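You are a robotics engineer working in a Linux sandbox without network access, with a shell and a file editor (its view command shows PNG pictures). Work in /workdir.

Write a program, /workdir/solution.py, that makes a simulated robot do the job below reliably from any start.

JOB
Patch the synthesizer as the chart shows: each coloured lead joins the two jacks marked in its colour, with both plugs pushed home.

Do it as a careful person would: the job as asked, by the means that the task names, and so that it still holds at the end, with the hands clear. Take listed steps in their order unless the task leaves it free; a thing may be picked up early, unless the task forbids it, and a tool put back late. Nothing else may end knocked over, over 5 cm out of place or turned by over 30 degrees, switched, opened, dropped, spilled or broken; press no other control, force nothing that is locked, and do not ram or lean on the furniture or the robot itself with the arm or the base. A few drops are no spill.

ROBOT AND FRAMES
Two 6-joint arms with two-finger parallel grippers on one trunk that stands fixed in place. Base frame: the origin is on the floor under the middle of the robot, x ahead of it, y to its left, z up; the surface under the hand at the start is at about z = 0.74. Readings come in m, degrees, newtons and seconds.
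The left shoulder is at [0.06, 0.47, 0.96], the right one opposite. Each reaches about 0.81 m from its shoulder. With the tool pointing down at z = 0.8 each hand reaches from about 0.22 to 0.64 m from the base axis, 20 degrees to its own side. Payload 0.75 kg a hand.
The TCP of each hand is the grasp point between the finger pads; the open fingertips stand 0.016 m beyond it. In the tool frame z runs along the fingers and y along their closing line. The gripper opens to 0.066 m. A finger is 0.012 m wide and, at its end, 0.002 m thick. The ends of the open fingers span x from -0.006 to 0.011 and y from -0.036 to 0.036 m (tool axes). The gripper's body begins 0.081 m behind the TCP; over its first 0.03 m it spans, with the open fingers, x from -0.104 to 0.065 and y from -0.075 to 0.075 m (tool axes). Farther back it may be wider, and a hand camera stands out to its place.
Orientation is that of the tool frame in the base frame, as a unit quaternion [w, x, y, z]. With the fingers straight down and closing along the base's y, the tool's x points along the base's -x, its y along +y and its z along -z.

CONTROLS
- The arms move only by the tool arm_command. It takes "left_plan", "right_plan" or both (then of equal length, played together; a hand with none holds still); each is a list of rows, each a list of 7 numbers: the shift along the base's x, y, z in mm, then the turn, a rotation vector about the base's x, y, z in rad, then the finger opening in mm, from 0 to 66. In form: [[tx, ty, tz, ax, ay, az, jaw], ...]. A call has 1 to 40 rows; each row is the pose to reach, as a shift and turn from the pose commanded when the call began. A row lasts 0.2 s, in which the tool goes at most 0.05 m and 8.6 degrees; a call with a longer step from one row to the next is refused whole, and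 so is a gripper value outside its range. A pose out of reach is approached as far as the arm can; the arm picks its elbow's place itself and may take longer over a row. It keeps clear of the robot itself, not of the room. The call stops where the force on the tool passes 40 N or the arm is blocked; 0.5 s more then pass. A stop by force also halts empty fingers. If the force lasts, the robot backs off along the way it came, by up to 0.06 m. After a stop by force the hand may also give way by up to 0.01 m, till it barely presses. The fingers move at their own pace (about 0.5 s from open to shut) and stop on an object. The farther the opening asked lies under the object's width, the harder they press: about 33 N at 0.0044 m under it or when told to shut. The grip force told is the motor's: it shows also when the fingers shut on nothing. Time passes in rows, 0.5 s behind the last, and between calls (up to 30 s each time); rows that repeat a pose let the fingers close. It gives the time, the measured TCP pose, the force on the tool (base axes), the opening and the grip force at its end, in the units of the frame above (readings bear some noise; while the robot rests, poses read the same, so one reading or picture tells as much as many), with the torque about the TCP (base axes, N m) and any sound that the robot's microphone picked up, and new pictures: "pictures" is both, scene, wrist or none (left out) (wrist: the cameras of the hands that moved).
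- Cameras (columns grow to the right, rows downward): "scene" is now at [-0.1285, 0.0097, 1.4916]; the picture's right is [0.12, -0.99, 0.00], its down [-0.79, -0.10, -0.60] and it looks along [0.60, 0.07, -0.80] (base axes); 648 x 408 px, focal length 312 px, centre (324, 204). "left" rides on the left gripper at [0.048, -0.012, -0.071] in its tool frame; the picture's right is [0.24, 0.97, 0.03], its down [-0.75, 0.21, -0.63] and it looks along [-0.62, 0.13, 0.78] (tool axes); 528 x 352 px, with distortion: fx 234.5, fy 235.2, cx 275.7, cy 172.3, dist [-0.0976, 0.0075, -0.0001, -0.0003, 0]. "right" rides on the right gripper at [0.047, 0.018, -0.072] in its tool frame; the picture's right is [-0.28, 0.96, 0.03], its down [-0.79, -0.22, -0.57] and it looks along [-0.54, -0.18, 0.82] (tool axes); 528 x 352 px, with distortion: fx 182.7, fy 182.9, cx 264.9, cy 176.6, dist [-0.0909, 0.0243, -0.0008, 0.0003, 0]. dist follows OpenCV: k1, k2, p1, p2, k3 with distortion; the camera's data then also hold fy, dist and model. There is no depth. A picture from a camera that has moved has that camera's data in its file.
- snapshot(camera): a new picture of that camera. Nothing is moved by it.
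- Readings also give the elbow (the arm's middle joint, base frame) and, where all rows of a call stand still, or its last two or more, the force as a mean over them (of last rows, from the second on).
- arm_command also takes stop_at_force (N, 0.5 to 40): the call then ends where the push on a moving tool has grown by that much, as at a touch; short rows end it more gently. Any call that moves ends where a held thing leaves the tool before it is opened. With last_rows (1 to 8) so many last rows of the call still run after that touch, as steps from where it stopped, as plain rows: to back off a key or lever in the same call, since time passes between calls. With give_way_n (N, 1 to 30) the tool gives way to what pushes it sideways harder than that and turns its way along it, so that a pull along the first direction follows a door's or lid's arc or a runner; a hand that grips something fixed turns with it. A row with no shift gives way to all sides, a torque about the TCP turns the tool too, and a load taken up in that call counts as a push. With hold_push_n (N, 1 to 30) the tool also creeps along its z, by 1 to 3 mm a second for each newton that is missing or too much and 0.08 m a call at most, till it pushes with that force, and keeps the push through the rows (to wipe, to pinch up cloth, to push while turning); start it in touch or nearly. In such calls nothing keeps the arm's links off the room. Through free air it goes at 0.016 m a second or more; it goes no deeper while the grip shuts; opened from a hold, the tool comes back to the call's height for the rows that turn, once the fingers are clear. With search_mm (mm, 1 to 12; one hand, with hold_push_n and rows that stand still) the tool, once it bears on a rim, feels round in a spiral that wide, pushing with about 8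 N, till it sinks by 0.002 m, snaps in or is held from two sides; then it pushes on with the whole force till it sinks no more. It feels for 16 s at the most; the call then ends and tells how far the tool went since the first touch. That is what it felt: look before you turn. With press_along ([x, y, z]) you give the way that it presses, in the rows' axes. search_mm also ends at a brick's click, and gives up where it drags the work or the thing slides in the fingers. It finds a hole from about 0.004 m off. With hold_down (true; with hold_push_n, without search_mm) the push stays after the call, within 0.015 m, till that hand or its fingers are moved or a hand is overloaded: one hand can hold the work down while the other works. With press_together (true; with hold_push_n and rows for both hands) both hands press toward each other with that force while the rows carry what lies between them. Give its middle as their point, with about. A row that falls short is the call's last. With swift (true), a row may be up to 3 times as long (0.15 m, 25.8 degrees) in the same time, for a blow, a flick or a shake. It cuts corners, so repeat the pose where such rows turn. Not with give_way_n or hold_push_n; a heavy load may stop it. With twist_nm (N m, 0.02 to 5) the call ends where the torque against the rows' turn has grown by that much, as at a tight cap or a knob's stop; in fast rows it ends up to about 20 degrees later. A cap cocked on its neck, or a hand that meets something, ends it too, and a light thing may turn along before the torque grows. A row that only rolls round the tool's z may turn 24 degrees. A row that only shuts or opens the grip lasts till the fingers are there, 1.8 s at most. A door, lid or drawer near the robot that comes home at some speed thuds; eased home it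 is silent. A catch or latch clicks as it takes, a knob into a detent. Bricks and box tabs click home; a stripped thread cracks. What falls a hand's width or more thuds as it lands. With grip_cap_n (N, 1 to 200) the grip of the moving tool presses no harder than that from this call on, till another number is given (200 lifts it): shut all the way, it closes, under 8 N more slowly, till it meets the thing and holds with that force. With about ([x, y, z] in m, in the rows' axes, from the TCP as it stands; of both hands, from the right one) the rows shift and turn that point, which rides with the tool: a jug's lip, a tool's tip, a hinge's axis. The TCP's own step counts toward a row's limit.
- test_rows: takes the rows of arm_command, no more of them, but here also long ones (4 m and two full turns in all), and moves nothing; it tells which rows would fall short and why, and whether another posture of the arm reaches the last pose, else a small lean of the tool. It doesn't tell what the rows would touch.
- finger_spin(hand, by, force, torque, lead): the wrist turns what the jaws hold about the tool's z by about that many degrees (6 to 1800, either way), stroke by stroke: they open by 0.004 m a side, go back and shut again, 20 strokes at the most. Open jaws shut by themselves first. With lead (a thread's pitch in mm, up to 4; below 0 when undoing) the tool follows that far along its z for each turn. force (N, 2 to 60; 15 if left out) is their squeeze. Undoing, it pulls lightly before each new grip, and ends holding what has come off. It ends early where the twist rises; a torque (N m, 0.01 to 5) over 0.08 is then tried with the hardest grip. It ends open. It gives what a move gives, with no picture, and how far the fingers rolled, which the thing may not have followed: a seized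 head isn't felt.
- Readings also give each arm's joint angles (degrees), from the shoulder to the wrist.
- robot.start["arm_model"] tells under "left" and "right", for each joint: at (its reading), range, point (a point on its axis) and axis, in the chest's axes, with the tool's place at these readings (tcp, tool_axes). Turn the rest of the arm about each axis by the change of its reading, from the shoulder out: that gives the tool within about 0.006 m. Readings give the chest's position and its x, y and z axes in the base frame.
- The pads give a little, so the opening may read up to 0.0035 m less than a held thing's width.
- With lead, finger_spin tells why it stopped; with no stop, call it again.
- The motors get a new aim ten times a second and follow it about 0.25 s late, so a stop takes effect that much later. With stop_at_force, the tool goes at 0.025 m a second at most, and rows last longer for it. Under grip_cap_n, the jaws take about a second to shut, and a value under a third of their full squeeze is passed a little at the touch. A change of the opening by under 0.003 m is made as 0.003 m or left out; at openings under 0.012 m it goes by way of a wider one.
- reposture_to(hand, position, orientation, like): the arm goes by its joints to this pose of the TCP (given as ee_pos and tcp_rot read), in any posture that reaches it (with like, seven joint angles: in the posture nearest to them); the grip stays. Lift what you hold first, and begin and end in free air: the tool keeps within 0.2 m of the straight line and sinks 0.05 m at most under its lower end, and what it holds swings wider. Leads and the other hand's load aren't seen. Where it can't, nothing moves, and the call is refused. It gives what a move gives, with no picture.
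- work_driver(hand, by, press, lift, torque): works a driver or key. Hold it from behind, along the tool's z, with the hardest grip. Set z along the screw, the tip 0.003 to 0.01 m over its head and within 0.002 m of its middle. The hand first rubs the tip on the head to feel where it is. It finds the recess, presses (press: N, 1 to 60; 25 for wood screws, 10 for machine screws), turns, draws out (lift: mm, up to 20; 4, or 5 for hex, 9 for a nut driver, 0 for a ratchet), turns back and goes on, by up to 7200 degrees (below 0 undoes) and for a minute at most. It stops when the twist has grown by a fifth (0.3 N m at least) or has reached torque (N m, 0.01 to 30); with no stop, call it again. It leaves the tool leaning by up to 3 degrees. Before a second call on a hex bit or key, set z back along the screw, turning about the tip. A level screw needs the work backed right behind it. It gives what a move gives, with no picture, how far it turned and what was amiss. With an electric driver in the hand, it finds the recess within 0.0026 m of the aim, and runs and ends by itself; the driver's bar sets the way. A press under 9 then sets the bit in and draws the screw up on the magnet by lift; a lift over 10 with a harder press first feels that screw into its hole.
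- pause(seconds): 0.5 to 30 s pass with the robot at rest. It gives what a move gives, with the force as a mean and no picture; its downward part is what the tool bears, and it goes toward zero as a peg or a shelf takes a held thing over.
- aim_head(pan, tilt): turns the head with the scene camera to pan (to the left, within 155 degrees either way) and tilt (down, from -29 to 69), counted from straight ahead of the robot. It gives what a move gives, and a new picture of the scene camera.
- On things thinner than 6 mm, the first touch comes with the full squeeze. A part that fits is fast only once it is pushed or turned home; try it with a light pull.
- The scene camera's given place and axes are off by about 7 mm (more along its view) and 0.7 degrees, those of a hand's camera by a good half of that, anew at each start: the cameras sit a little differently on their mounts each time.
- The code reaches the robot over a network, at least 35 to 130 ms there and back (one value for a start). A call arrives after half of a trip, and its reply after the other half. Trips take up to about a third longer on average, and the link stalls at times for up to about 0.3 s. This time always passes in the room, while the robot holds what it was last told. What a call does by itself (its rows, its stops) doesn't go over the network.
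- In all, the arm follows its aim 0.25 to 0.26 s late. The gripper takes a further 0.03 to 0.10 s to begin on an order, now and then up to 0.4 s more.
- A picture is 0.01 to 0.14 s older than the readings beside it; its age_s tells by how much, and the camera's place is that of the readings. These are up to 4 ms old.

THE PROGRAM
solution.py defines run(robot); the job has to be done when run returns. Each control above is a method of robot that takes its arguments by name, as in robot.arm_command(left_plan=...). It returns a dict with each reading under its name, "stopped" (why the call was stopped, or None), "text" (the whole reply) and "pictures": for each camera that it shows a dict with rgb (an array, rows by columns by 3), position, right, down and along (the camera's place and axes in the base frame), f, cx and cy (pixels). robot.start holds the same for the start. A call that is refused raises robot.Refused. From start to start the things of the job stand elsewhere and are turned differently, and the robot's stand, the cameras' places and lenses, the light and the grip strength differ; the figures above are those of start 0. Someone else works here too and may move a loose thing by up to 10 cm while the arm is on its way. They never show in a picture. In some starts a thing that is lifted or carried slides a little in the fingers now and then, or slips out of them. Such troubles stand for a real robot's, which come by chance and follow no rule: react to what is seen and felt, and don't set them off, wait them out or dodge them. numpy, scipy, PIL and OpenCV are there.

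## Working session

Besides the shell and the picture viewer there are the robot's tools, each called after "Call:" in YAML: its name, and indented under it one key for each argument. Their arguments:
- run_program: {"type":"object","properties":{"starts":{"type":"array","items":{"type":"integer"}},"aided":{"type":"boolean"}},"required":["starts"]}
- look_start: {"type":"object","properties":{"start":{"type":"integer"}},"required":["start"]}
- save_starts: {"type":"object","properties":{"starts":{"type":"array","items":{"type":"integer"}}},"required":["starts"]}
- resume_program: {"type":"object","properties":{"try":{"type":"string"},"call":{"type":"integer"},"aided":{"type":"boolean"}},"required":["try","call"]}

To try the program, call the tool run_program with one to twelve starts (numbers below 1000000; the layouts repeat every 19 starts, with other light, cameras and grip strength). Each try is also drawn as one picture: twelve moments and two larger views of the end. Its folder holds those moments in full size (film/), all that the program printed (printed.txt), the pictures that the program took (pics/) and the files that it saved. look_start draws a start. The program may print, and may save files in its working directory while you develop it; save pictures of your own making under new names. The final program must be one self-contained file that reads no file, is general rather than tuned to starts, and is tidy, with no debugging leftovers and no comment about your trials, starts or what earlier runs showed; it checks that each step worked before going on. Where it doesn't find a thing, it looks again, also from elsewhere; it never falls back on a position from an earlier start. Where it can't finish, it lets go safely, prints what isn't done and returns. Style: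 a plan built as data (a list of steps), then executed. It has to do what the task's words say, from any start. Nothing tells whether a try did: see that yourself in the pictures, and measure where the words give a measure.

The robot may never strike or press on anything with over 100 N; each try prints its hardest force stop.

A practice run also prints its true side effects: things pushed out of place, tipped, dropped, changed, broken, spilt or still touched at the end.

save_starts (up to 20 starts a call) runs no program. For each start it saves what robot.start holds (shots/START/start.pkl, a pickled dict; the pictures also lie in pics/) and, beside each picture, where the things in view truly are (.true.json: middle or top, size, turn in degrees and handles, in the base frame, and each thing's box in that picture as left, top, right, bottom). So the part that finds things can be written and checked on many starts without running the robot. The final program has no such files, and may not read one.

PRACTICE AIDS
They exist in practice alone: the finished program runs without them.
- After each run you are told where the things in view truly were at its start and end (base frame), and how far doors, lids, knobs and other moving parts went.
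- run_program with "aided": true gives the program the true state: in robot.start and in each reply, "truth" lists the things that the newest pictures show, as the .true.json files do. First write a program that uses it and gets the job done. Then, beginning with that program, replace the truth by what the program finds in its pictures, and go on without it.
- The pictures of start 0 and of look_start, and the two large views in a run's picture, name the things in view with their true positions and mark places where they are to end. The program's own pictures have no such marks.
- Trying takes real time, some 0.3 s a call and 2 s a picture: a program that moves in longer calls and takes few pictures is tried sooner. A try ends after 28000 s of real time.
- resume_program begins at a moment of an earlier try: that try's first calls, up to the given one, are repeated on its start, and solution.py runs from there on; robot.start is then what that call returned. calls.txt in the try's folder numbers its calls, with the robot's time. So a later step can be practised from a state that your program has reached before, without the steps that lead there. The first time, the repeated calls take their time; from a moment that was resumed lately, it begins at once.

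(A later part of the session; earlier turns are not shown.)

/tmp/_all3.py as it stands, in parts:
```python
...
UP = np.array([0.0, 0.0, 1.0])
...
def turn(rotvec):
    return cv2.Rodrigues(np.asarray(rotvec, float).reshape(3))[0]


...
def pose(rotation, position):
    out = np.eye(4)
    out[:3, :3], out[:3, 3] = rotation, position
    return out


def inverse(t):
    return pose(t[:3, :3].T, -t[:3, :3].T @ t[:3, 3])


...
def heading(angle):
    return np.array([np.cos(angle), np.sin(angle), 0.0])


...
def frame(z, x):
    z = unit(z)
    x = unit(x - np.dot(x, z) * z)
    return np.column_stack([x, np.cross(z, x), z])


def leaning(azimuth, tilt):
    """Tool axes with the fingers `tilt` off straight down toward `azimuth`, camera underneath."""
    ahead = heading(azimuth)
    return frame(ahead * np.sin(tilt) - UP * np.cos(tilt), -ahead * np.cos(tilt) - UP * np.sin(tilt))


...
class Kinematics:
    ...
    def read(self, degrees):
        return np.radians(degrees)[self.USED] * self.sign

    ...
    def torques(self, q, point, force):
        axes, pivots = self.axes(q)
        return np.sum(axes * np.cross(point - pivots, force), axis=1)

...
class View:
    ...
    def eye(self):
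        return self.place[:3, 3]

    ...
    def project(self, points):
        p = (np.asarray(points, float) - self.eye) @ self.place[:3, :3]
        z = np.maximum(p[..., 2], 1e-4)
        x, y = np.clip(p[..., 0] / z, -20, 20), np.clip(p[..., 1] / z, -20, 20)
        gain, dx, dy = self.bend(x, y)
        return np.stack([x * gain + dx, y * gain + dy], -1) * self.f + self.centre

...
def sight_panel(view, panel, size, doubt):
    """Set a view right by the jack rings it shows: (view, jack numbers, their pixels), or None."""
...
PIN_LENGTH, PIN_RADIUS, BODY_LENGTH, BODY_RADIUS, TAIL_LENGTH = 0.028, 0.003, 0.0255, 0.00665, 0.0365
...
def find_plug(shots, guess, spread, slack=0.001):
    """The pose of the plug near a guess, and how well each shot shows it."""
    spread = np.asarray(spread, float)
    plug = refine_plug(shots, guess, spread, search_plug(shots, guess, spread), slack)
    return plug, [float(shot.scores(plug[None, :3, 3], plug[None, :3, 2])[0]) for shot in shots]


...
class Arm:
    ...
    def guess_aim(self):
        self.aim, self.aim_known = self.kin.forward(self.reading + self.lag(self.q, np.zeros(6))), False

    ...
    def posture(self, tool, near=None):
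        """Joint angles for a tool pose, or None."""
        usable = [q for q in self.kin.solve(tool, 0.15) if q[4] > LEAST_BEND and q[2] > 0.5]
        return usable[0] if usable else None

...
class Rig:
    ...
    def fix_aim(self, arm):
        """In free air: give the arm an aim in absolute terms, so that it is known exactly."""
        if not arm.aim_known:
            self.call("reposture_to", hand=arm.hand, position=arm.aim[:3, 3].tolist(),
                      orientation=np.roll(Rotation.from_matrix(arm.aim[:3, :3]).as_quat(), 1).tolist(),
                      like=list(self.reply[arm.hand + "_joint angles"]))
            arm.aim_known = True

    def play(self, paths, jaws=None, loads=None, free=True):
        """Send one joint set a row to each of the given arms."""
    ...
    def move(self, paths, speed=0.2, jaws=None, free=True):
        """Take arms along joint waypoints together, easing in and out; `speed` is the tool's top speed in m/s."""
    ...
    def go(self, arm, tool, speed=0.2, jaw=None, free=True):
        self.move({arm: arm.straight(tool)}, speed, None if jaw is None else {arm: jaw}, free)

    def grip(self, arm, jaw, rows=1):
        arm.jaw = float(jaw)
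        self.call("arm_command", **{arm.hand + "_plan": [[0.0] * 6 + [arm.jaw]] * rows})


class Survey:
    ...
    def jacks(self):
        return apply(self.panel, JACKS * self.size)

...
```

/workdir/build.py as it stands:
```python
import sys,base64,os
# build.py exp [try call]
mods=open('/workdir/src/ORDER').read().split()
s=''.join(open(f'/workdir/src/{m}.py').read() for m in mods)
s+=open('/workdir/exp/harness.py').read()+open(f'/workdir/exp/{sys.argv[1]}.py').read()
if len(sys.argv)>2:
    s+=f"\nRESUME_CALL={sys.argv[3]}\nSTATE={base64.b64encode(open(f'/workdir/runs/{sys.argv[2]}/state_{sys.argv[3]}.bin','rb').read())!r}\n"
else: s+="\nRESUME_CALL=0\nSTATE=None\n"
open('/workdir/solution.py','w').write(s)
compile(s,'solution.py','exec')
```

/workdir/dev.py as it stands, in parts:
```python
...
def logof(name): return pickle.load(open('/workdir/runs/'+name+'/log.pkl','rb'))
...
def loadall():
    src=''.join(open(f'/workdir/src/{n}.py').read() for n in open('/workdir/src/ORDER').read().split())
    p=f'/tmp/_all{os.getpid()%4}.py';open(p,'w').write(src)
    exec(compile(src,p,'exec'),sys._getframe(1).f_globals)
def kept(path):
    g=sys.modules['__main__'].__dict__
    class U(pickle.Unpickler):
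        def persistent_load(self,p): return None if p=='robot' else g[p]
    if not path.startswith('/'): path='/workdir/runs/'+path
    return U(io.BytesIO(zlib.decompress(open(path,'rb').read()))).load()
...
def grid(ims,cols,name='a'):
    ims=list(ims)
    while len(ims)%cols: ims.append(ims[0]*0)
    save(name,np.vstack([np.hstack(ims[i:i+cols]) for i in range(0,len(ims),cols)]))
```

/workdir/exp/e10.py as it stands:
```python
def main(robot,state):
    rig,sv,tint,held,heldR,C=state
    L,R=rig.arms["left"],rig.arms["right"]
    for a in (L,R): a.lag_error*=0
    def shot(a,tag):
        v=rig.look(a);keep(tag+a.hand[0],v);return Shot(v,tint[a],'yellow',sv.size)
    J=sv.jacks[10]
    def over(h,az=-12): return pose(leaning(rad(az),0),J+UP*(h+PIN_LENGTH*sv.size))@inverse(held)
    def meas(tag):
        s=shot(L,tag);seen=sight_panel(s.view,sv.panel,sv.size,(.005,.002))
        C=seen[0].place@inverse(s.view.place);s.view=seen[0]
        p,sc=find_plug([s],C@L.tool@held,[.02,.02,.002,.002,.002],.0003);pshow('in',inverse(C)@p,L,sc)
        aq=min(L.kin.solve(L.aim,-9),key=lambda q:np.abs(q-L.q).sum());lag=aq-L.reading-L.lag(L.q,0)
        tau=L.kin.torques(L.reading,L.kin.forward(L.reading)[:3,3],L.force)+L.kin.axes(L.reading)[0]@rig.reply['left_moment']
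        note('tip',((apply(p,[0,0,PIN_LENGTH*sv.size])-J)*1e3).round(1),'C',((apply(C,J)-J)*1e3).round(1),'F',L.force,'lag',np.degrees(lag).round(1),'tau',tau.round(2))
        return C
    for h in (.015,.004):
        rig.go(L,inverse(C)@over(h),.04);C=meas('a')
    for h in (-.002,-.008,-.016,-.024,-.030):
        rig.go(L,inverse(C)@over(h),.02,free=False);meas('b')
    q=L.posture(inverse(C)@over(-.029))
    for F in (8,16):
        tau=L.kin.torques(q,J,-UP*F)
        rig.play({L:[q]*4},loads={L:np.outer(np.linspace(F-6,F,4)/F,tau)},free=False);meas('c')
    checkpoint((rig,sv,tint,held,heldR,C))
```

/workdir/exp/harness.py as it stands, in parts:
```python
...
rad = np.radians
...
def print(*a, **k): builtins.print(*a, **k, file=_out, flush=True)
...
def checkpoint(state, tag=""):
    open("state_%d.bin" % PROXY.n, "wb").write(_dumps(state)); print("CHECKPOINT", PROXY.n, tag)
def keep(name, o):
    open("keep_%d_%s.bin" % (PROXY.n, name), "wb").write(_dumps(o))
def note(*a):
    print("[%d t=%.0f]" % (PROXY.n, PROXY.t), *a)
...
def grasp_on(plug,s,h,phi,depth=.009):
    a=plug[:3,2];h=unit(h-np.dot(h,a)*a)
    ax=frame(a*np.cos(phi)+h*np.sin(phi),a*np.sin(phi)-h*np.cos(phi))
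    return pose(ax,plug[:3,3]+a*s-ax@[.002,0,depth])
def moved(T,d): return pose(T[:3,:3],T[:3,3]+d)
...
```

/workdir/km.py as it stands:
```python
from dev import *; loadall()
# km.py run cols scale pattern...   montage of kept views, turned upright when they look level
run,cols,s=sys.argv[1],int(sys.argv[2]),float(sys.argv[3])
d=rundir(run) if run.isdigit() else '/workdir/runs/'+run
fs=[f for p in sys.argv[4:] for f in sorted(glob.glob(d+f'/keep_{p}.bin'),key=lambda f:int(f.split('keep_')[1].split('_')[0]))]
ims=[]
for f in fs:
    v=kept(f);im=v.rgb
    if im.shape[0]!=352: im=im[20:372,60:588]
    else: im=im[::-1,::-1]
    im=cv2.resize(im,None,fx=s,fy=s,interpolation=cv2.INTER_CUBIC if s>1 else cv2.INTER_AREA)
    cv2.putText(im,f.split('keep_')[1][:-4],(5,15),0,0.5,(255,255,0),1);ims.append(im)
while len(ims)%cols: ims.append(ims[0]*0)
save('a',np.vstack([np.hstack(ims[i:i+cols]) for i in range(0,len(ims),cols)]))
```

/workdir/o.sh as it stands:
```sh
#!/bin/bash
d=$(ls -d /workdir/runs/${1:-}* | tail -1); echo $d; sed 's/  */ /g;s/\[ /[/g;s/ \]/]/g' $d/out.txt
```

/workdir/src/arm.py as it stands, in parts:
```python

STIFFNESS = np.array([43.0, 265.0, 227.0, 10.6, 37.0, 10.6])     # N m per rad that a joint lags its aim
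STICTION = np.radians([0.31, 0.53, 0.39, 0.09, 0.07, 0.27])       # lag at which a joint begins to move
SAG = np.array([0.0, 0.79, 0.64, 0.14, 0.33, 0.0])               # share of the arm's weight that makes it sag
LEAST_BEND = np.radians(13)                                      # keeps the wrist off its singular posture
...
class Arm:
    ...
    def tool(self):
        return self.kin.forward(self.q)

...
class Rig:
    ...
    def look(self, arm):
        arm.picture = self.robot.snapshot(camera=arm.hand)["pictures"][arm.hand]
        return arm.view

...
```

View /workdir/v/a.png

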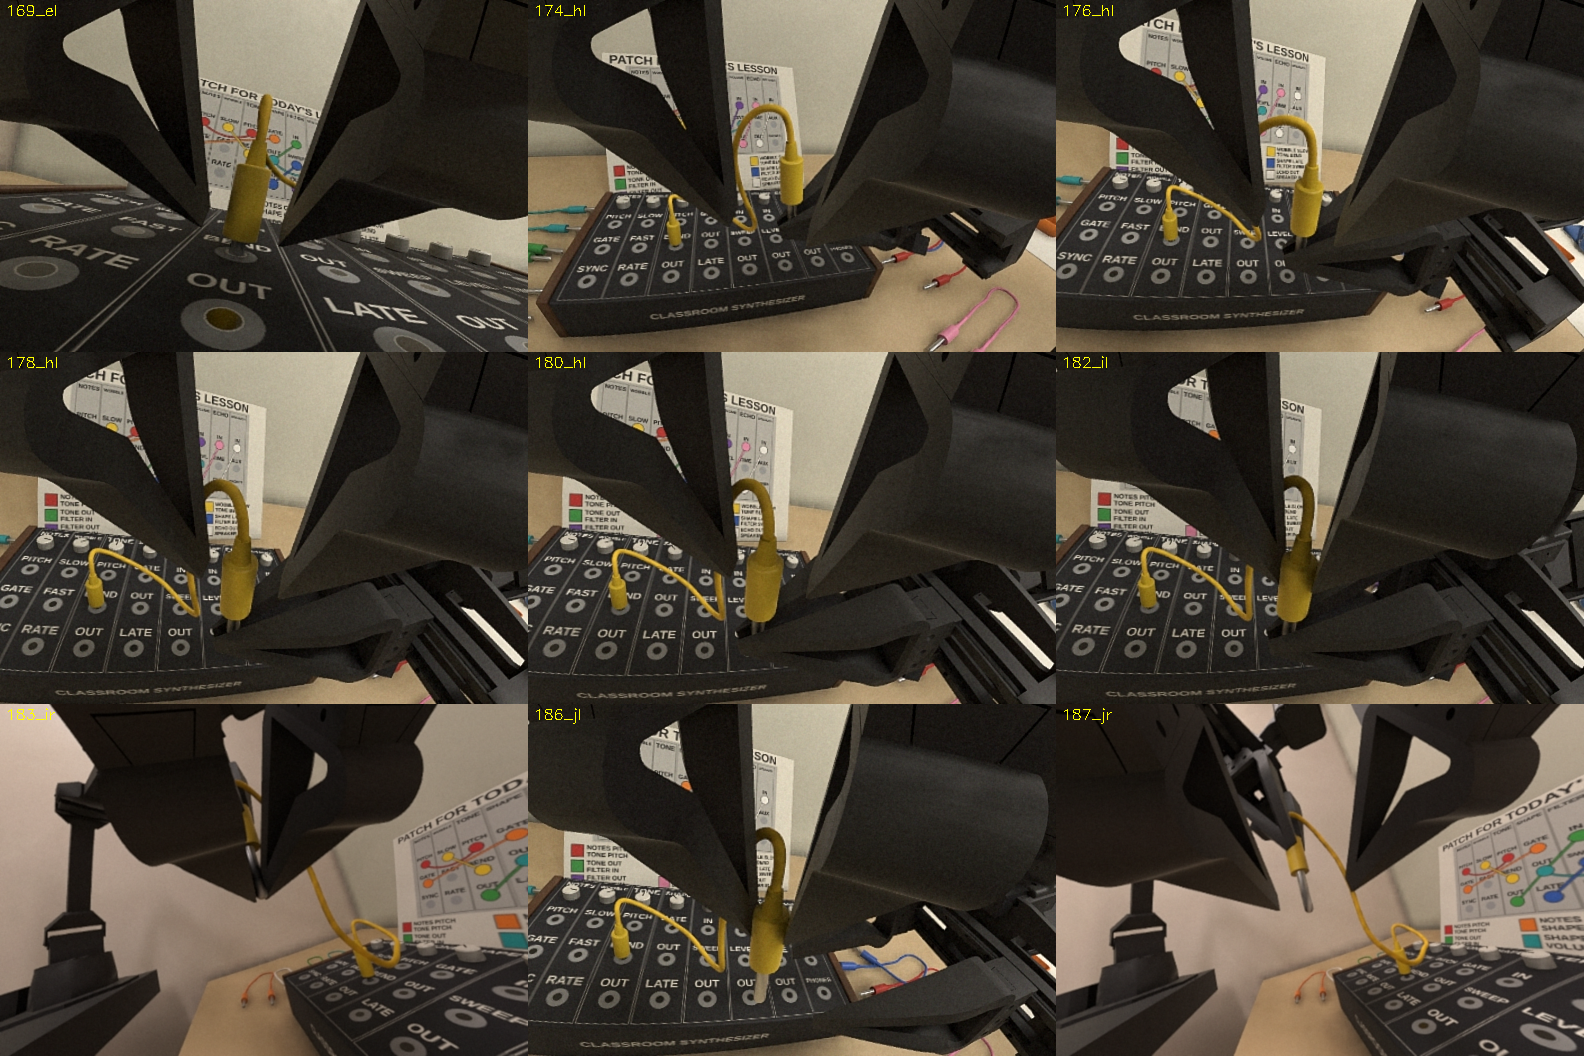

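```bash
cd /workdir && python - <<'E'
s=open('exp/e10.py').read()
s=s[:s.index("    for h in (.015,.004)")].replace("rig,sv,tint,held,heldR,C=state","rig,sv,tint,held=state;C=np.eye(4)").replace("jacks[10]","jacks[1]").replace("az=-12): return pose(leaning(rad(az),0),J+UP*(h+PIN_LENGTH*sv.size))@inverse(held)","az=-35): return pose(leaning(rad(az),0),J+UP*(h+PIN_LENGTH*sv.size))@inverse(pose(frame(held[:3,2],np.array([1.,0,0])),held[:3,3]))")
s=s.replace("        p,sc=find_plug([s],","        r=shot(R,tag);r.view=sight_panel(r.view,sv.panel,sv.size,(.005,.002))[0]\n        p,sc=find_plug([s,r],").replace("        return C","        return C,inverse(C@L.tool)@p").replace("[.02,.02,.002,.002,.002],.0003","[.04,.04,.003,.003,.003],.00003")
s+='''    L.guess_aim();rig.fix_aim(L)
    rig.move({L:[L.posture(over(.12))]},.12)
    rig.move({L:[L.posture(over(.03))],R:[R.posture(pose(leaning(rad(75),rad(42)),J-heading(rad(75))*.08+UP*.07))]},.12,{R:66})
    for h in (.015,.008,.004):
        rig.go(L,inverse(C)@over(h),.04);C,held=meas('a')
    for h in (-.002,-.008,-.014,-.020,-.028):
        rig.go(L,inverse(C)@over(h),.02,free=False);meas('b')
    q=L.posture(inverse(C)@over(-.030))
    for F in (5,10,15,20,25,30,15,.1):
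        tau=L.kin.torques(q,J,-UP*F)
        rig.play({L:[q]*3},loads={L:np.outer(np.linspace(F-3,F,3)/F,tau)},free=False);meas('c')
    rig.grip(L,30);meas('e')
    checkpoint((rig,sv,tint,held,C))
'''
open('exp/e12.py','w').write(s)
E
python build.py e12 014_start0 187
```

```text
(no output)
```

Call:
resume_program:
  try: "014_start0"
  call: 187

```text
start 0: the program ran to its end; ended at 210 s after 2 calls; force stops 0; side effects: patch yellow b is still touched; patch yellow is still touched; picture: runs/015_start0/film.png
truly, at the start (base frame, m): red patch lead middle [0.455, -0.305, 0.743]; red plug middle [0.41, -0.213, 0.747], turned 5.0 degrees; red plug middle [0.47, -0.182, 0.747], turned 179.0 degrees; orange patch lead middle [0.455, 0.467, 0.743]; orange plug middle [0.398, 0.38, 0.747], turned -9.0 degrees; orange plug middle [0.447, 0.344, 0.747], turned 147.0 degrees; yellow patch lead middle [0.321, 0.441, 0.743]; yellow plug middle [0.33, 0.324, 0.747], turned -169.0 degrees; yellow plug middle [0.383, 0.348, 0.747], turned -158.0 degrees; green patch lead middle [0.613, 0.449, 0.743]; green plug middle [0.578, 0.348, 0.747], turned 162.0 degrees; green plug middle [0.593, 0.337, 0.747], turned 15.0 degrees; teal patch lead middle [0.677, 0.425, 0.743]; teal plug middle [0.637, 0.321, 0.747], turned 75.0 degrees; teal plug middle [0.688, 0.31, 0.747], turned 171.0 degrees; blue patch lead middle [0.501, -0.273, 0.745]
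truly, at the end (base frame, m): red patch lead middle [0.455, -0.305, 0.743]; red plug middle [0.41, -0.213, 0.747], turned 5.0 degrees; red plug middle [0.47, -0.182, 0.747], turned 179.0 degrees; orange patch lead middle [0.455, 0.466, 0.743]; orange plug middle [0.398, 0.38, 0.747], turned 18.0 degrees; orange plug middle [0.447, 0.344, 0.747], turned 102.0 degrees; yellow patch lead middle [0.574, 0.141, 0.916]; yellow plug middle [0.517, 0.143, 0.809], turned 156.0 degrees; yellow plug middle [0.566, 0.18, 0.952], turned -10.0 degrees; green patch lead middle [0.613, 0.449, 0.743]; green plug middle [0.578, 0.348, 0.747], turned 162.0 degrees; green plug middle [0.593, 0.337, 0.747], turned 15.0 degrees; teal patch lead middle [0.677, 0.425, 0.743]; teal plug middle [0.637, 0.321, 0.747], turned 75.0 degrees; teal plug middle [0.688, 0.31, 0.747], turned 171.0 degrees; blue patch lead middle [0.501, -0.273, 0.745]
EXC
```

```bash
cd /workdir && ./o.sh && python km.py 15 2 1.4 '*_e*' 
```

```text
/workdir/runs/015_start0
 File "solution.py", line 897, in main
 rig.move({L:[L.posture(over(.03))],R:[R.posture(pose(leaning(rad(75),rad(42)),J-heading(rad(75))*.08+UP*.07))]},.12,{R:66})
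 File "solution.py", line 687, in move
 dense[arm] = np.vstack([corners[:1]] + [np.linspace(a, b, 2 + int(np.abs(b - a).max() / 0.1))[1:]
TypeError: unsupported operand type(s) for -: 'NoneType' and 'float'Traceback (most recent call last):
  File "/workdir/km.py", line 14, in <module>
    save('a',np.vstack([np.hstack(ims[i:i+cols]) for i in range(0,len(ims),cols)]))
             ~~~~~~~~~^^^^^^^^^^^^^^^^^^^^^^^^^^^^^^^^^^^^^^^^^^^^^^^^^^^^^^^^^^^^
    return _nx.concatenate(arrs, 0, dtype=dtype, casting=casting)
           ~~~~~~~~~~~~~~~^^^^^^^^^^^^^^^^^^^^^^^^^^^^^^^^^^^^^^^
ValueError: need at least one array to concatenate
```

```bash
cd /workdir && sed -i 's/R.posture(pose(leaning(rad(75),rad(42)),J-heading(rad(75))\*.08+UP\*.07))/R.posture(pose(leaning(rad(60),rad(55)),J-heading(rad(60))*.10+UP*.06))/' exp/e12.py && python build.py e12 014_start0 187 && cat > t.py <<'E'
from dev import *; loadall()
rig,sv,_,_=kept('014_start0/state_187.bin');R=rig.arms['right'];J=sv.jacks[1]
print(R.posture(pose(leaning(rad(60),rad(55)),J-heading(rad(60))*.10+UP*.06)))
E
python t.py
```

```text
[ 0.8626  0.9992  0.9109  0.5036  0.3168 -0.589 ]
```

Call:
resume_program:
  try: "014_start0"
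  call: 187

```text
start 0: the program ran to its end; ended at 243 s after 54 calls; force stops 0; side effects: the hand isn't clear of patch yellow b; picture: runs/016_start0/film.png
truly, at the start (base frame, m): red patch lead middle [0.455, -0.305, 0.743]; red plug middle [0.41, -0.213, 0.747], turned 5.0 degrees; red plug middle [0.47, -0.182, 0.747], turned 179.0 degrees; orange patch lead middle [0.455, 0.467, 0.743]; orange plug middle [0.398, 0.38, 0.747], turned -9.0 degrees; orange plug middle [0.447, 0.344, 0.747], turned 147.0 degrees; yellow patch lead middle [0.321, 0.441, 0.743]; yellow plug middle [0.33, 0.324, 0.747], turned -169.0 degrees; yellow plug middle [0.383, 0.348, 0.747], turned -158.0 degrees; green patch lead middle [0.613, 0.449, 0.743]; green plug middle [0.578, 0.348, 0.747], turned 162.0 degrees; green plug middle [0.593, 0.337, 0.747], turned 15.0 degrees; teal patch lead middle [0.677, 0.425, 0.743]; teal plug middle [0.637, 0.321, 0.747], turned 75.0 degrees; teal plug middle [0.688, 0.31, 0.747], turned 171.0 degrees; blue patch lead middle [0.501, -0.273, 0.745]
truly, at the end (base frame, m): red patch lead middle [0.455, -0.305, 0.743]; red plug middle [0.41, -0.213, 0.747], turned 5.0 degrees; red plug middle [0.47, -0.182, 0.747], turned 179.0 degrees; orange patch lead middle [0.455, 0.466, 0.743]; orange plug middle [0.398, 0.38, 0.747], turned 18.0 degrees; orange plug middle [0.447, 0.344, 0.747], turned 102.0 degrees; yellow patch lead middle [0.576, 0.147, 0.826]; yellow plug middle [0.517, 0.143, 0.809], turned 157.0 degrees; yellow plug middle [0.566, 0.18, 0.807], turned -8.0 degrees; green patch lead middle [0.613, 0.449, 0.743]; green plug middle [0.578, 0.348, 0.747], turned 162.0 degrees; green plug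 middle [0.593, 0.337, 0.747], turned 15.0 degrees; teal patch lead middle [0.677, 0.425, 0.743]; teal plug middle [0.637, 0.321, 0.747], turned 75.0 degrees; teal plug middle [0.688, 0.31, 0.747], turned 171.0 degrees; blue patch lead middle [0.501, -0.273, 0.745]
```

```bash
cd /workdir && ./o.sh | sed 's/\[0.5[0-9]* 0.1[0-9]* 0.[0-9]*\]//' && python km.py 16 2 1.4 '*_e*' 
```

```text
/workdir/runs/016_start0
[193 t=215] in [0.86 0.2]  [-0.0028 -0.0066 -1.] in left [10.7 0.5 32.2] [21.3 1.2]
[193 t=215] tip [0.4 -0.8 17.5] C [0.7 -0.1 0.1] F [-0.7 0.4 2.2] lag [0. 0.9 0.3 -0. -0.1 0.2] tau [0.04 -1.05 -0.39 -0.06 0.14 -0.06]
[196 t=217] in [0.86 0.31]  [0.002 -0.0018 -1.] in left [10.6 0.5 32.1] [21.4 1.3]
[196 t=217] tip [-0.4 -0.4 10.6] C  F [1.1 0.9 3.3] lag [-0.3 0.9 0.1 0.2 0.1 -0.3] tau [0.66 -1.83 -1.21 0.12 -0.24 0.07]
[199 t=219] in [0.86 0.32]  [-0.0033 0.002 -1.] in left [10.7 0.4 32.] [21.5 1.2]
[199 t=219] tip [-0.4 -0.4 4.7] C [0.9 -0.3 -0.] F [-4.3 3.5 2.2] lag [0. 0.7 0. -0.1 -0.3 0.1] tau [0.54 -0.67 0.96 0.11 0.92 -0.05]
[202 t=220] in [0.87 0.35]  [-0.0315 0.0069 -0.9995] in left [10.9 0.3 31.9] [22.9 0.5]
[202 t=220] tip [-1.2 0.1 -0.3] C [1. -0.2 0.] F [0. 0.5 2.5] lag [0. 0.6 0.8 0.2 -0.7 -0.3] tau [0.17 -1.32 -0.71 0.06 -0.05 0.07]
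[205 t=222] in [0.87 0.43]  [0.0031 -0.0097 -0.9999] in left [10.7 0.4 32.5] [21. 0.8]
[205 t=222] tip [0.1 -0.1 -5.9] C [0.9 0.1 -0.1] F [0. 0. 2.9] lag [0. 0.8 0.5 -0. -0.4 0.3] tau [0.06 -1.51 -0.86 -0.12 -0.07 -0.09]
[208 t=224] in [0.87 0.48]  [0.0085 -0.0073 -0.9999] in left [10.9 0.3 32.2] [21. 0.9]
[208 t=224] tip [0.6 -0.2 -9.6] C [0.9 -0. 0.3] F [-4. 1.4 4.3] lag [0. 1. 0.5 -0.3 -0.3 0.4] tau [-0.45 -1.82 0.01 -0.13 0.67 -0.03]
[211 t=226] in [0.87 0.42]  [-0.0255 0.0043 -0.9997] in left [11.6 0.1 31.9] [23.5 0.3]
[211 t=226] tip [0.1 -0.1 -10.7] C [0.6 -0.1 0.3] F [-1.2 1. 8.5] lag [0. 1.5 0.4 -0.3 -0.2 0.5] tau [0.19 -4.42 -2.18 -0.06 -0.07 -0.06]
[214 t=229] in [0.9 0.43]  [-0.0361 0.0098 -0.9993] in left [12.3 0.1 31.4] [24.7 0.4]
[214 t=229] tip [0.3 -0.2 -11.] C [0.5 0.2 0.7] F [-5.2 3.1 16.5] lag [-0.1 2.1 0.7 0.2 -0.7 -0.2] tau [0.1 -8.54 -3.55 -0.14 0.15 -0.06]
[217 t=230] in [0.91 0.43]  [-0.0402 0.0115 -0.9991] in left [12.4 0. 31.2] [25. -0.1]
[217 t=230] tip [0.1 -0.3 -11.] C [0.5 0.4 0.7] F [-9.9 7.4 19.3] lag [-0.1 2.9 1.1 -0.2 -0.2 0.4] tau [0.79 -9.96 -3.07 0.06 0.58 0.04]
[220 t=232] in [0.92 0.43]  [-0.0394 0.013 -0.9991] in left [12.5 0.1 31.1] [25. 0.]
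[220 t=232] tip [0.1 -0.3 -11.] C [0.5 0.2 1.] F [-4.6 0.8 24.8] lag [0.4 3.5 1.6 0.1 0.5 0.6] tau [-0.91 -13.75 -7.19 -0.51 -1. -0.06]
[223 t=234] in [0.9 0.36]  [-0.0506 0.0135 -0.9986] in left [10.7 0.1 31.] [24.1 -0.3]
[223 t=234] tip [-2. 0.9 -24.2] C [0.8 0.2 1.] F [0.9 -1.9 18.4] lag [0.4 2.8 1.9 0.6 1. -0.] tau [-0.65 -10.93 -6.99 -0.48 -1.79 -0.06]
[226 t=235] in [0.9 0.37]  [-0.0551 0.0216 -0.9982] in left [10.7 0.1 31.] [24.5 -0.4]
[226 t=235] tip [-2.2 1.1 -24.4] C [0.7 0.2 1.1] F [7.4 -4.4 20.3] lag [0.6 3.3 2.4 0.3 1.6 -0.1] tau [-0.11 -12.93 -9.91 -0.41 -3.27 0.01]
[229 t=237] in [0.9 0.35]  [-0.0461 0.0135 -0.9988] in left [10.6 0. 31.] [23.8 -0.6]
[229 t=237] tip [-2. 0.8 -24.5] C [0.6 0.3 1.2] F [3.8 -4.3 23.3] lag [0.6 3.9 2.9 0.6 2.1 0.2] tau [-0.99 -14.49 -10.13 -0.59 -3.11 -0.04]
[232 t=238] in [0.88 0.36]  [-0.0509 0.015 -0.9986] in left [10. 0. 30.6] [23.9 -0.7]
[232 t=238] tip [-2.1 0.8 -24.6] C [0.8 0.4 1.4] F [7.1 -6.1 25.2] lag [0.6 4.5 3.3 0.7 2.6 0.] tau [-0.92 -16.21 -12.14 -0.65 -4.1 -0.05]
[235 t=240] in [0.89 0.36]  [-0.0463 0.0135 -0.9988] in left [9.9 0.2 30.6] [23.7 -0.3]
[235 t=240] tip [-1.9 0.7 -24.6] C [0.9 0.2 0.9] F [1.2 -1.9 15.9] lag [0.5 2.7 1.9 0.4 0.9 0.1] tau [-0.5 -9.65 -6.33 -0.33 -1.79 -0.06]
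[238 t=242] in [0.89 0.39]  [-0.0766 0.0193 -0.9969] in left [10.7 0.2 30.3] [25.9 -0.3]
[238 t=242] tip [-2.4 0.8 -24.6] C [0.6 -0.1 0.4] F [-2.8 0.8 7.9] lag [0.3 0.9 0.4 0. -0.1 0.] tau [-0.42 -4.28 -1.88 -0.13 -0.13 0.02]
[241 t=243] in [0.9 0.21]  [-0.0713 0.0252 -0.9971] in left [9.6 -0.6 28.2] [25.7 0.1]
[241 t=243] tip [-2.1 1. -24.6] C [1.2 0.2 0.] F [0. 0. 2.9] lag [0.2 0.7 0.4 -0. -0.1 0.] tau [-0.09 -1.65 -0.97 0.03 -0.19 0.09]
CHECKPOINT 241 
```

View /workdir/v/a.png

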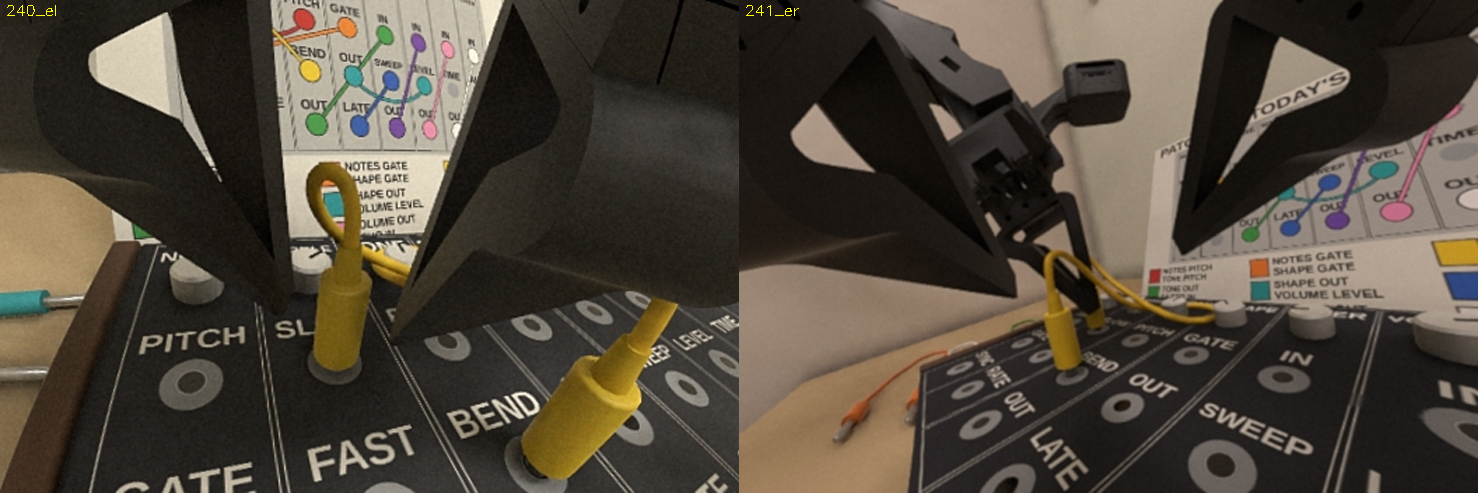

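```bash
cd /workdir && python - <<'E'
from dev import *
for n,name,kw,r in logof('016_start0'):
    if n in(221,): print([l for l in r['text'].split('\n') if not l.startswith(('left_','right_'))],list(r.keys()))
E
cat > t.py <<'E'
from dev import *; loadall()
rig,sv,tint,held,C=kept('016_start0/state_241.bin');J=sv.jacks[1];ims=[]
for n in ('198_al','210_bl','219_cl','222_cl','240_el','199_ar','211_br','220_cr','223_cr','241_er'):
    v=kept(f'016_start0/keep_{n}.bin');v=sight_panel(v,sv.panel,sv.size,(.005,.002))[0]
    c=v.project(J+UP*.01);k=3.2 if n[-1]=='l' else 6
    M=np.array([[-k,0,150+k*c[0]],[0,-k,190+k*c[1]]]);im=cv2.warpAffine(v.rgb,M,(300,380),flags=cv2.INTER_CUBIC)
    im=(255*(im/255.)**.6).astype(np.uint8)
    q=M@np.r_[v.project(J),1];cv2.circle(im,(int(q[0]),int(q[1])),2,(255,0,0),-1);ims.append(im)
grid(ims,5,'b')
E
python t.py
```

```text
['time: 233.7', "left joints allow a turn about the tool's z of: [160.0, -180.0]", 'chest position: [-0.0, -0.0003, 0.9599]', 'chest axes: [[1.0, 0.0, 0.0003], [0.0, 1.0, 0.0002], [-0.0003, -0.0002, 1.0]]', 'head pan, tilt: [5.1, 48.1]', 'stops so far: 1, the hardest at 52 N'] ['stopped', 'text', 'time', 'left_ee_pos', 'left_tcp_rot', 'left_force', 'left_moment', 'left_opening', 'left_grip_force', 'left_joint angles', 'left_elbow', 'right_ee_pos', 'right_tcp_rot', 'right_force', 'right_moment', 'right_opening', 'right_grip_force', 'right_joint angles', 'right_elbow', "left joints allow a turn about the tool's z of", 'chest position', 'chest axes', 'head pan, tilt', 'stops so far', 'pictures']
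```

View /workdir/v/b.png

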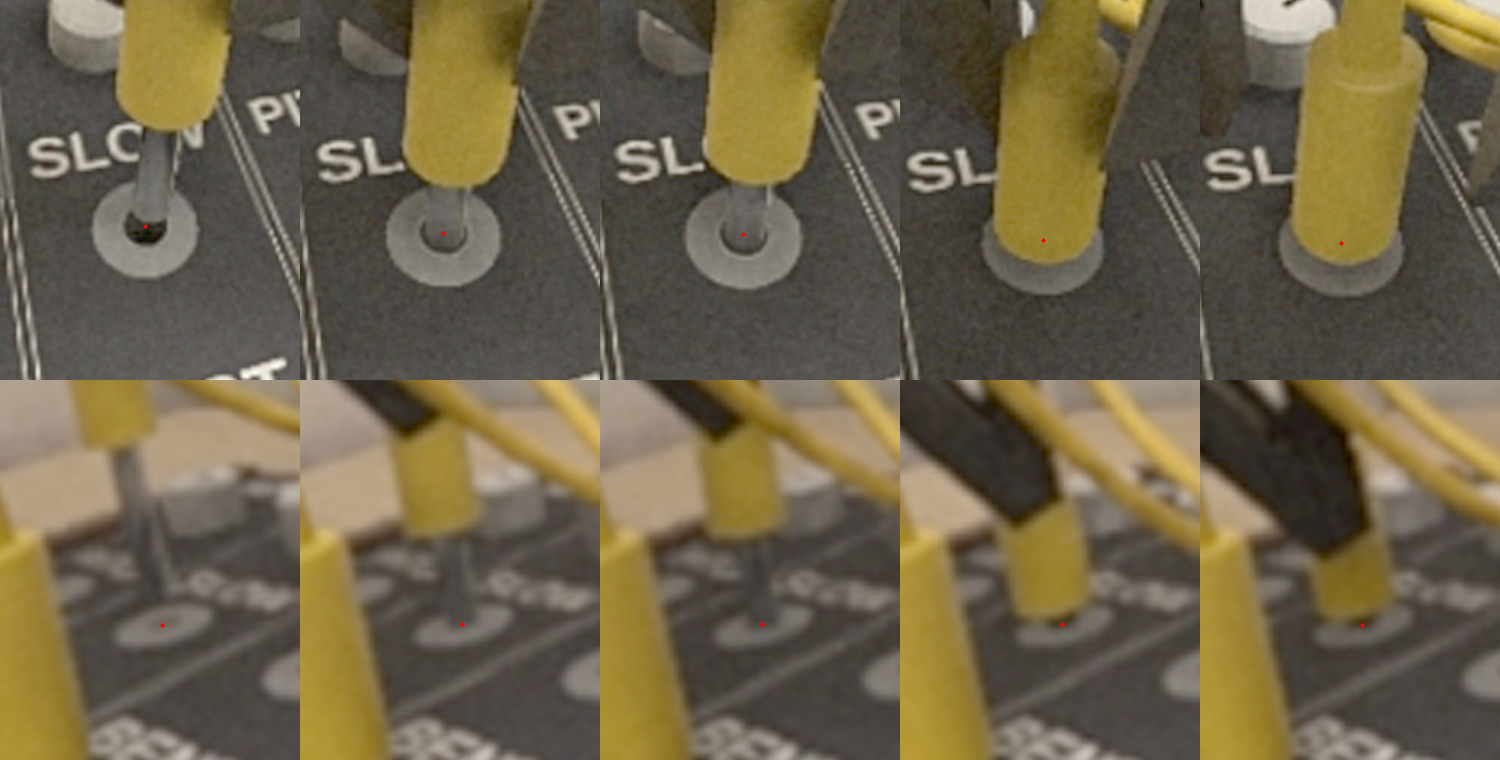

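```bash
cd /workdir && python - <<'E'
s=open('/workdir/src/arm.py').read()
s=s.replace("[43.0, 265.0, 227.0, 10.6, 37.0, 10.6]","[45.0, 215.0, 220.0, 55.0, 88.0, 15.0]").replace("[0.0, 0.79, 0.64, 0.14, 0.33, 0.0]","[0.0, 0.64, 0.62, 0.73, 0.78, 0.0]")
open('/workdir/src/arm.py','w').write(s)
E
cat > exp/e13.py <<'E'
def main(robot,state):
    rig,sv,tint,held,C=state
    L,R=rig.arms["left"],rig.arms["right"];J=sv.jacks[1]
    p=pose(leaning(rad(-35),0),J+UP*.004+[-.0015,0,0])
    G=grasp_on(p,-.017,heading(rad(-35)),rad(23));held=inverse(G)@p
    rig.go(L,G,.03,free=False);rig.grip(L,0);note(L.opening)
    def st(): 
        d=((L.tool@held)[:3,3]-J)*1e3;return "%.1f,%.1f,%.1f F%.0f,%.0f,%.0f"%(*d,*L.force)
    def push(h,F,dx=0,dy=0,w=0):
        T=moved(G,[dx,dy,h-.004]);qs=[L.posture(pose(turn([w*np.cos(a),w*np.sin(a),0]),J)@moved(T,-J)) for a in np.arange(8 if w else 0)]+[L.posture(T)]*2
        rig.play({L:qs},loads={L:L.kin.torques(qs[-1],J,-UP*F)},free=False);return st()
    note('push',[push(0.002,F) for F in (10,20,26,30)]);note('wiggle',push(.002,28,w=.03));keep('a',rig.look(R))
    for dx,dy in ((0,0),(-.002,0),(.002,0),(0,.002)):
        push(.004,0)
        note('pull',[push(.006,-F) for F in (4,8,12,16,20)],push(.026,0))
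        push(.024,0,dx,dy)
        note('push',dx,dy,[push(.014,F,dx,dy) for F in (0,4,8,12,16,20,24)],push(.002,26,dx,dy))
    keep('b',rig.look(L));keep('b',rig.look(R))
E
python build.py e13 016_start0 241
```

```text
(no output)
```

Call:
resume_program:
  try: "016_start0"
  call: 241

```text
start 0: the program ran to its end; ended at 253 s after 9 calls; force stops 0; side effects: patch yellow b is still touched; patch yellow is still touched; picture: runs/017_start0/film.png
truly, at the start (base frame, m): red patch lead middle [0.455, -0.305, 0.743]; red plug middle [0.41, -0.213, 0.747], turned 5.0 degrees; red plug middle [0.47, -0.182, 0.747], turned 179.0 degrees; orange patch lead middle [0.455, 0.467, 0.743]; orange plug middle [0.398, 0.38, 0.747], turned -9.0 degrees; orange plug middle [0.447, 0.344, 0.747], turned 147.0 degrees; yellow patch lead middle [0.321, 0.441, 0.743]; yellow plug middle [0.33, 0.324, 0.747], turned -169.0 degrees; yellow plug middle [0.383, 0.348, 0.747], turned -158.0 degrees; green patch lead middle [0.613, 0.449, 0.743]; green plug middle [0.578, 0.348, 0.747], turned 162.0 degrees; green plug middle [0.593, 0.337, 0.747], turned 15.0 degrees; teal patch lead middle [0.677, 0.425, 0.743]; teal plug middle [0.637, 0.321, 0.747], turned 75.0 degrees; teal plug middle [0.688, 0.31, 0.747], turned 171.0 degrees; blue patch lead middle [0.501, -0.273, 0.745]
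truly, at the end (base frame, m): red patch lead middle [0.455, -0.305, 0.743]; red plug middle [0.41, -0.213, 0.747], turned 5.0 degrees; red plug middle [0.47, -0.182, 0.747], turned 179.0 degrees; orange patch lead middle [0.455, 0.466, 0.743]; orange plug middle [0.398, 0.38, 0.747], turned 18.0 degrees; orange plug middle [0.447, 0.344, 0.747], turned 102.0 degrees; yellow patch lead middle [0.575, 0.146, 0.823]; yellow plug middle [0.517, 0.143, 0.809], turned 157.0 degrees; yellow plug middle [0.566, 0.18, 0.803], turned -8.0 degrees; green patch lead middle [0.613, 0.449, 0.743]; green plug middle [0.578, 0.348, 0.747], turned 162.0 degrees; green plug middle [0.593, 0.337, 0.747], turned 15.0 degrees; teal patch lead middle [0.677, 0.425, 0.743]; teal plug middle [0.637, 0.321, 0.747], turned 75.0 degrees; teal plug middle [0.688, 0.31, 0.747], turned 171.0 degrees; blue patch lead middle [0.501, -0.273, 0.745]
EXC
```

```bash
cd /workdir && ./o.sh 
```

```text
/workdir/runs/017_start0
[243 t=246] 0.0122
[247 t=250] push ['-1.7,0.1,0.6 F4,-3,6', '-1.8,-0.1,0.3 F7,-3,13', '-1.8,0.2,-0.7 F7,-5,18', '-1.8,0.2,-0.9 F0,-0,21']
[248 t=252] >> ['heard: snap']
[248 t=252] wiggle -2.5,0.7,-5.5 F19,-12,17
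 File "solution.py", line 891, in main
 push(.004,0)
 File "solution.py", line 888, in push
 rig.play({L:qs},loads={L:L.kin.torques(qs[-1],J,-UP*F)},free=False);return st()
 File "solution.py", line 671, in play
 stopped = self.call("arm_command", **plans)["stopped"]
 File "solution.py", line 639, in call
 self.reply = getattr(self.robot, control)(**arguments)
 File "solution.py", line 849, in g
 r = f(**kw)
Refused: row 1 steps farther than a row can; nothing moved
```

```bash
cd /workdir && cat > exp/e13.py <<'E'
def main(robot,state):
    rig,sv,tint,held,C=state
    L,R=rig.arms["left"],rig.arms["right"];J=sv.jacks[1]
    p=pose(leaning(rad(-35),0),J+UP*.004+[-.0015,0,0])
    G=grasp_on(p,-.019,heading(rad(-35)),rad(23))
    rig.go(L,G,.03,free=False);rig.grip(L,0);note(L.opening);G=L.tool;held=inverse(G)@p
    def st(): 
        d=((L.tool@held)[:3,3]-J)*1e3;return "%.1f,%.1f,%.1f F%.0f,%.0f,%.0f"%(*d,*L.force)
    last=[0]
    def push(h,F,dx=0,dy=0,w=0):
        T=moved(G,[dx,dy,h-.004]);qs=[L.posture(pose(turn([w*np.cos(a),w*np.sin(a),0]),J)@moved(T,-J)) for a in np.arange(8 if w else 0)]+[L.posture(T)]*(2+int(abs(F-last[0])/5))
        rig.play({L:qs},loads={L:np.outer(np.linspace(last[0],F,len(qs)+1)[1:],L.kin.torques(qs[-1],J,-UP))},free=False);last[0]=F;return st()
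    note('push',[push(0.002,F) for F in (20,26,30,34,38)]);keep('a',rig.look(L));keep('a',rig.look(R))
    for dx,dy in ((0,0),(-.002,0),(.002,0),(0,.002)):
        push(.004,0)
        note('pull',[push(.006,-F) for F in (8,14,20,24,28)],push(.026,0))
        push(.024,0,dx,dy)
        note('push',dx,dy,[push(.014,F,dx,dy) for F in (0,5,10,15,20)],[push(.002,F,dx,dy) for F in (18,22,26,30,34)])
    keep('b',rig.look(L));keep('b',rig.look(R))
E
python build.py e13 016_start0 241
```

```text
(no output)
```

Call:
resume_program:
  try: "016_start0"
  call: 241

```text
start 0: the program ran to its end; ended at 340 s after 83 calls; force stops 0; side effects: patch yellow b is still touched; patch yellow is still touched; picture: runs/018_start0/film.png
truly, at the start (base frame, m): red patch lead middle [0.455, -0.305, 0.743]; red plug middle [0.41, -0.213, 0.747], turned 5.0 degrees; red plug middle [0.47, -0.182, 0.747], turned 179.0 degrees; orange patch lead middle [0.455, 0.467, 0.743]; orange plug middle [0.398, 0.38, 0.747], turned -9.0 degrees; orange plug middle [0.447, 0.344, 0.747], turned 147.0 degrees; yellow patch lead middle [0.321, 0.441, 0.743]; yellow plug middle [0.33, 0.324, 0.747], turned -169.0 degrees; yellow plug middle [0.383, 0.348, 0.747], turned -158.0 degrees; green patch lead middle [0.613, 0.449, 0.743]; green plug middle [0.578, 0.348, 0.747], turned 162.0 degrees; green plug middle [0.593, 0.337, 0.747], turned 15.0 degrees; teal patch lead middle [0.677, 0.425, 0.743]; teal plug middle [0.637, 0.321, 0.747], turned 75.0 degrees; teal plug middle [0.688, 0.31, 0.747], turned 171.0 degrees; blue patch lead middle [0.501, -0.273, 0.745]
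truly, at the end (base frame, m): red patch lead middle [0.455, -0.305, 0.743]; red plug middle [0.41, -0.213, 0.747], turned 5.0 degrees; red plug middle [0.47, -0.182, 0.747], turned 179.0 degrees; orange patch lead middle [0.455, 0.466, 0.743]; orange plug middle [0.398, 0.38, 0.747], turned 18.0 degrees; orange plug middle [0.447, 0.344, 0.747], turned 102.0 degrees; yellow patch lead middle [0.573, 0.149, 0.823]; yellow plug middle [0.517, 0.145, 0.809], turned 158.0 degrees; yellow plug middle [0.564, 0.183, 0.803], turned -8.0 degrees; green patch lead middle [0.613, 0.449, 0.743]; green plug middle [0.578, 0.348, 0.747], turned 162.0 degrees; green plug middle [0.593, 0.337, 0.747], turned 15.0 degrees; teal patch lead middle [0.677, 0.425, 0.743]; teal plug middle [0.637, 0.321, 0.747], turned 75.0 degrees; teal plug middle [0.688, 0.31, 0.747], turned 171.0 degrees; blue patch lead middle [0.501, -0.273, 0.745]
```

```bash
cd /workdir && ./o.sh; python km.py 18 2 1 '*'
```

```text
/workdir/runs/018_start0
[243 t=246] 0.0122
[244 t=247] >> ['heard: snap']
[248 t=252] push ['-1.2,0.0,-1.1 F5,-2,19', '-1.4,0.1,-1.0 F8,-4,19', '-1.4,0.2,-1.1 F0,0,21', '-1.4,0.1,-1.3 F2,-1,24', '-1.9,0.0,-2.2 F2,-0,26']
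[257 t=262] pull ['-3.3,1.8,-0.9 F6,-4,-13', '-3.5,1.9,-0.7 F-0,1,-18', '-2.8,1.6,0.7 F5,-2,-18', '-2.4,1.4,0.9 F14,-7,-20', '-1.8,1.4,1.1 F12,-6,-23'] -2.9,1.9,5.1 F18,-10,-14
[268 t=274] push 0 0 ['-3.7,2.0,4.7 F11,-5,-2', '-3.7,1.9,4.6 F10,-4,-0', '-4.0,2.1,4.6 F1,-1,1', '-3.8,1.9,4.2 F4,-2,3', '-3.6,1.7,3.9 F9,-5,9'] ['-3.4,1.8,-2.6 F-2,2,19', '-3.4,1.8,-2.4 F6,-2,17', '-3.2,1.8,-2.6 F4,-3,20', '-3.3,1.7,-2.8 F-3,2,22', '-3.2,1.6,-2.9 F6,-4,28']
[275 t=284] pull ['-3.8,2.3,-0.9 F2,-1,-16', '-4.0,2.0,-0.3 F4,-1,-18', '-3.5,2.1,0.7 F3,-1,-22', '-3.1,1.9,1.2 F4,-1,-23', '-0.5,1.6,3.0 F6,-2,-26'] -1.2,1.4,8.1 F22,-11,-17
[286 t=296] push -0.002 0 ['-3.8,2.9,7.7 F13,-7,-5', '-4.0,2.9,7.6 F6,-1,-6', '-3.7,2.8,7.4 F4,-2,0', '-3.8,2.7,7.2 F0,0,4', '-3.3,2.3,6.9 F10,-4,13'] ['-3.2,2.3,-2.4 F2,-0,20', '-3.3,2.3,-2.2 F2,-1,16', '-3.3,2.3,-2.4 F8,-3,19', '-3.2,2.1,-2.6 F11,-6,23', '-3.4,2.1,-3.4 F14,-7,27']
[293 t=306] pull ['-5.0,3.6,-1.2 F-4,3,-17', '-4.8,3.2,-0.3 F-3,3,-19', '-3.9,3.2,0.5 F-1,2,-24', '-1.6,2.3,1.8 F7,-2,-25', '-1.2,2.4,2.1 F6,-2,-29'] -1.8,2.7,7.1 F20,-10,-17
[304 t=318] push 0.002 0 ['-1.5,2.7,6.6 F12,-5,-5', '-1.6,2.7,6.6 F5,-1,-4', '-1.7,2.5,6.3 F2,-0,0', '-1.6,2.6,6.1 F4,-1,3', '-1.7,2.5,5.8 F3,-0,10'] ['-1.6,2.2,-2.9 F1,0,20', '-1.5,2.2,-2.8 F2,-1,18', '-1.6,2.2,-2.9 F2,-2,18', '-1.5,2.1,-3.1 F6,-2,23', '-1.4,2.1,-3.3 F5,-2,26']
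[311 t=328] pull ['-2.4,3.0,-0.1 F-1,3,-16', '-2.1,2.9,0.3 F12,-6,-19', '-1.8,2.9,0.4 F8,-4,-22', '-1.3,2.7,0.8 F17,-7,-24', '-0.9,2.7,1.4 F14,-7,-28'] -1.0,2.6,5.7 F24,-13,-18
[322 t=340] push 0 0.002 ['-4.6,4.7,5.2 F12,-6,-7', '-4.7,4.5,5.2 F5,-1,-4', '-4.4,4.3,5.0 F5,-2,-1', '-4.4,4.2,4.8 F5,-3,3', '-4.3,4.0,4.5 F6,-2,10'] ['-4.1,3.9,-2.9 F2,-0,20', '-4.1,3.9,-2.8 F4,-2,16', '-4.1,3.9,-3.0 F2,0,20', '-3.8,3.7,-3.4 F7,-2,26', '-4.0,3.7,-3.6 F-4,2,25']
```

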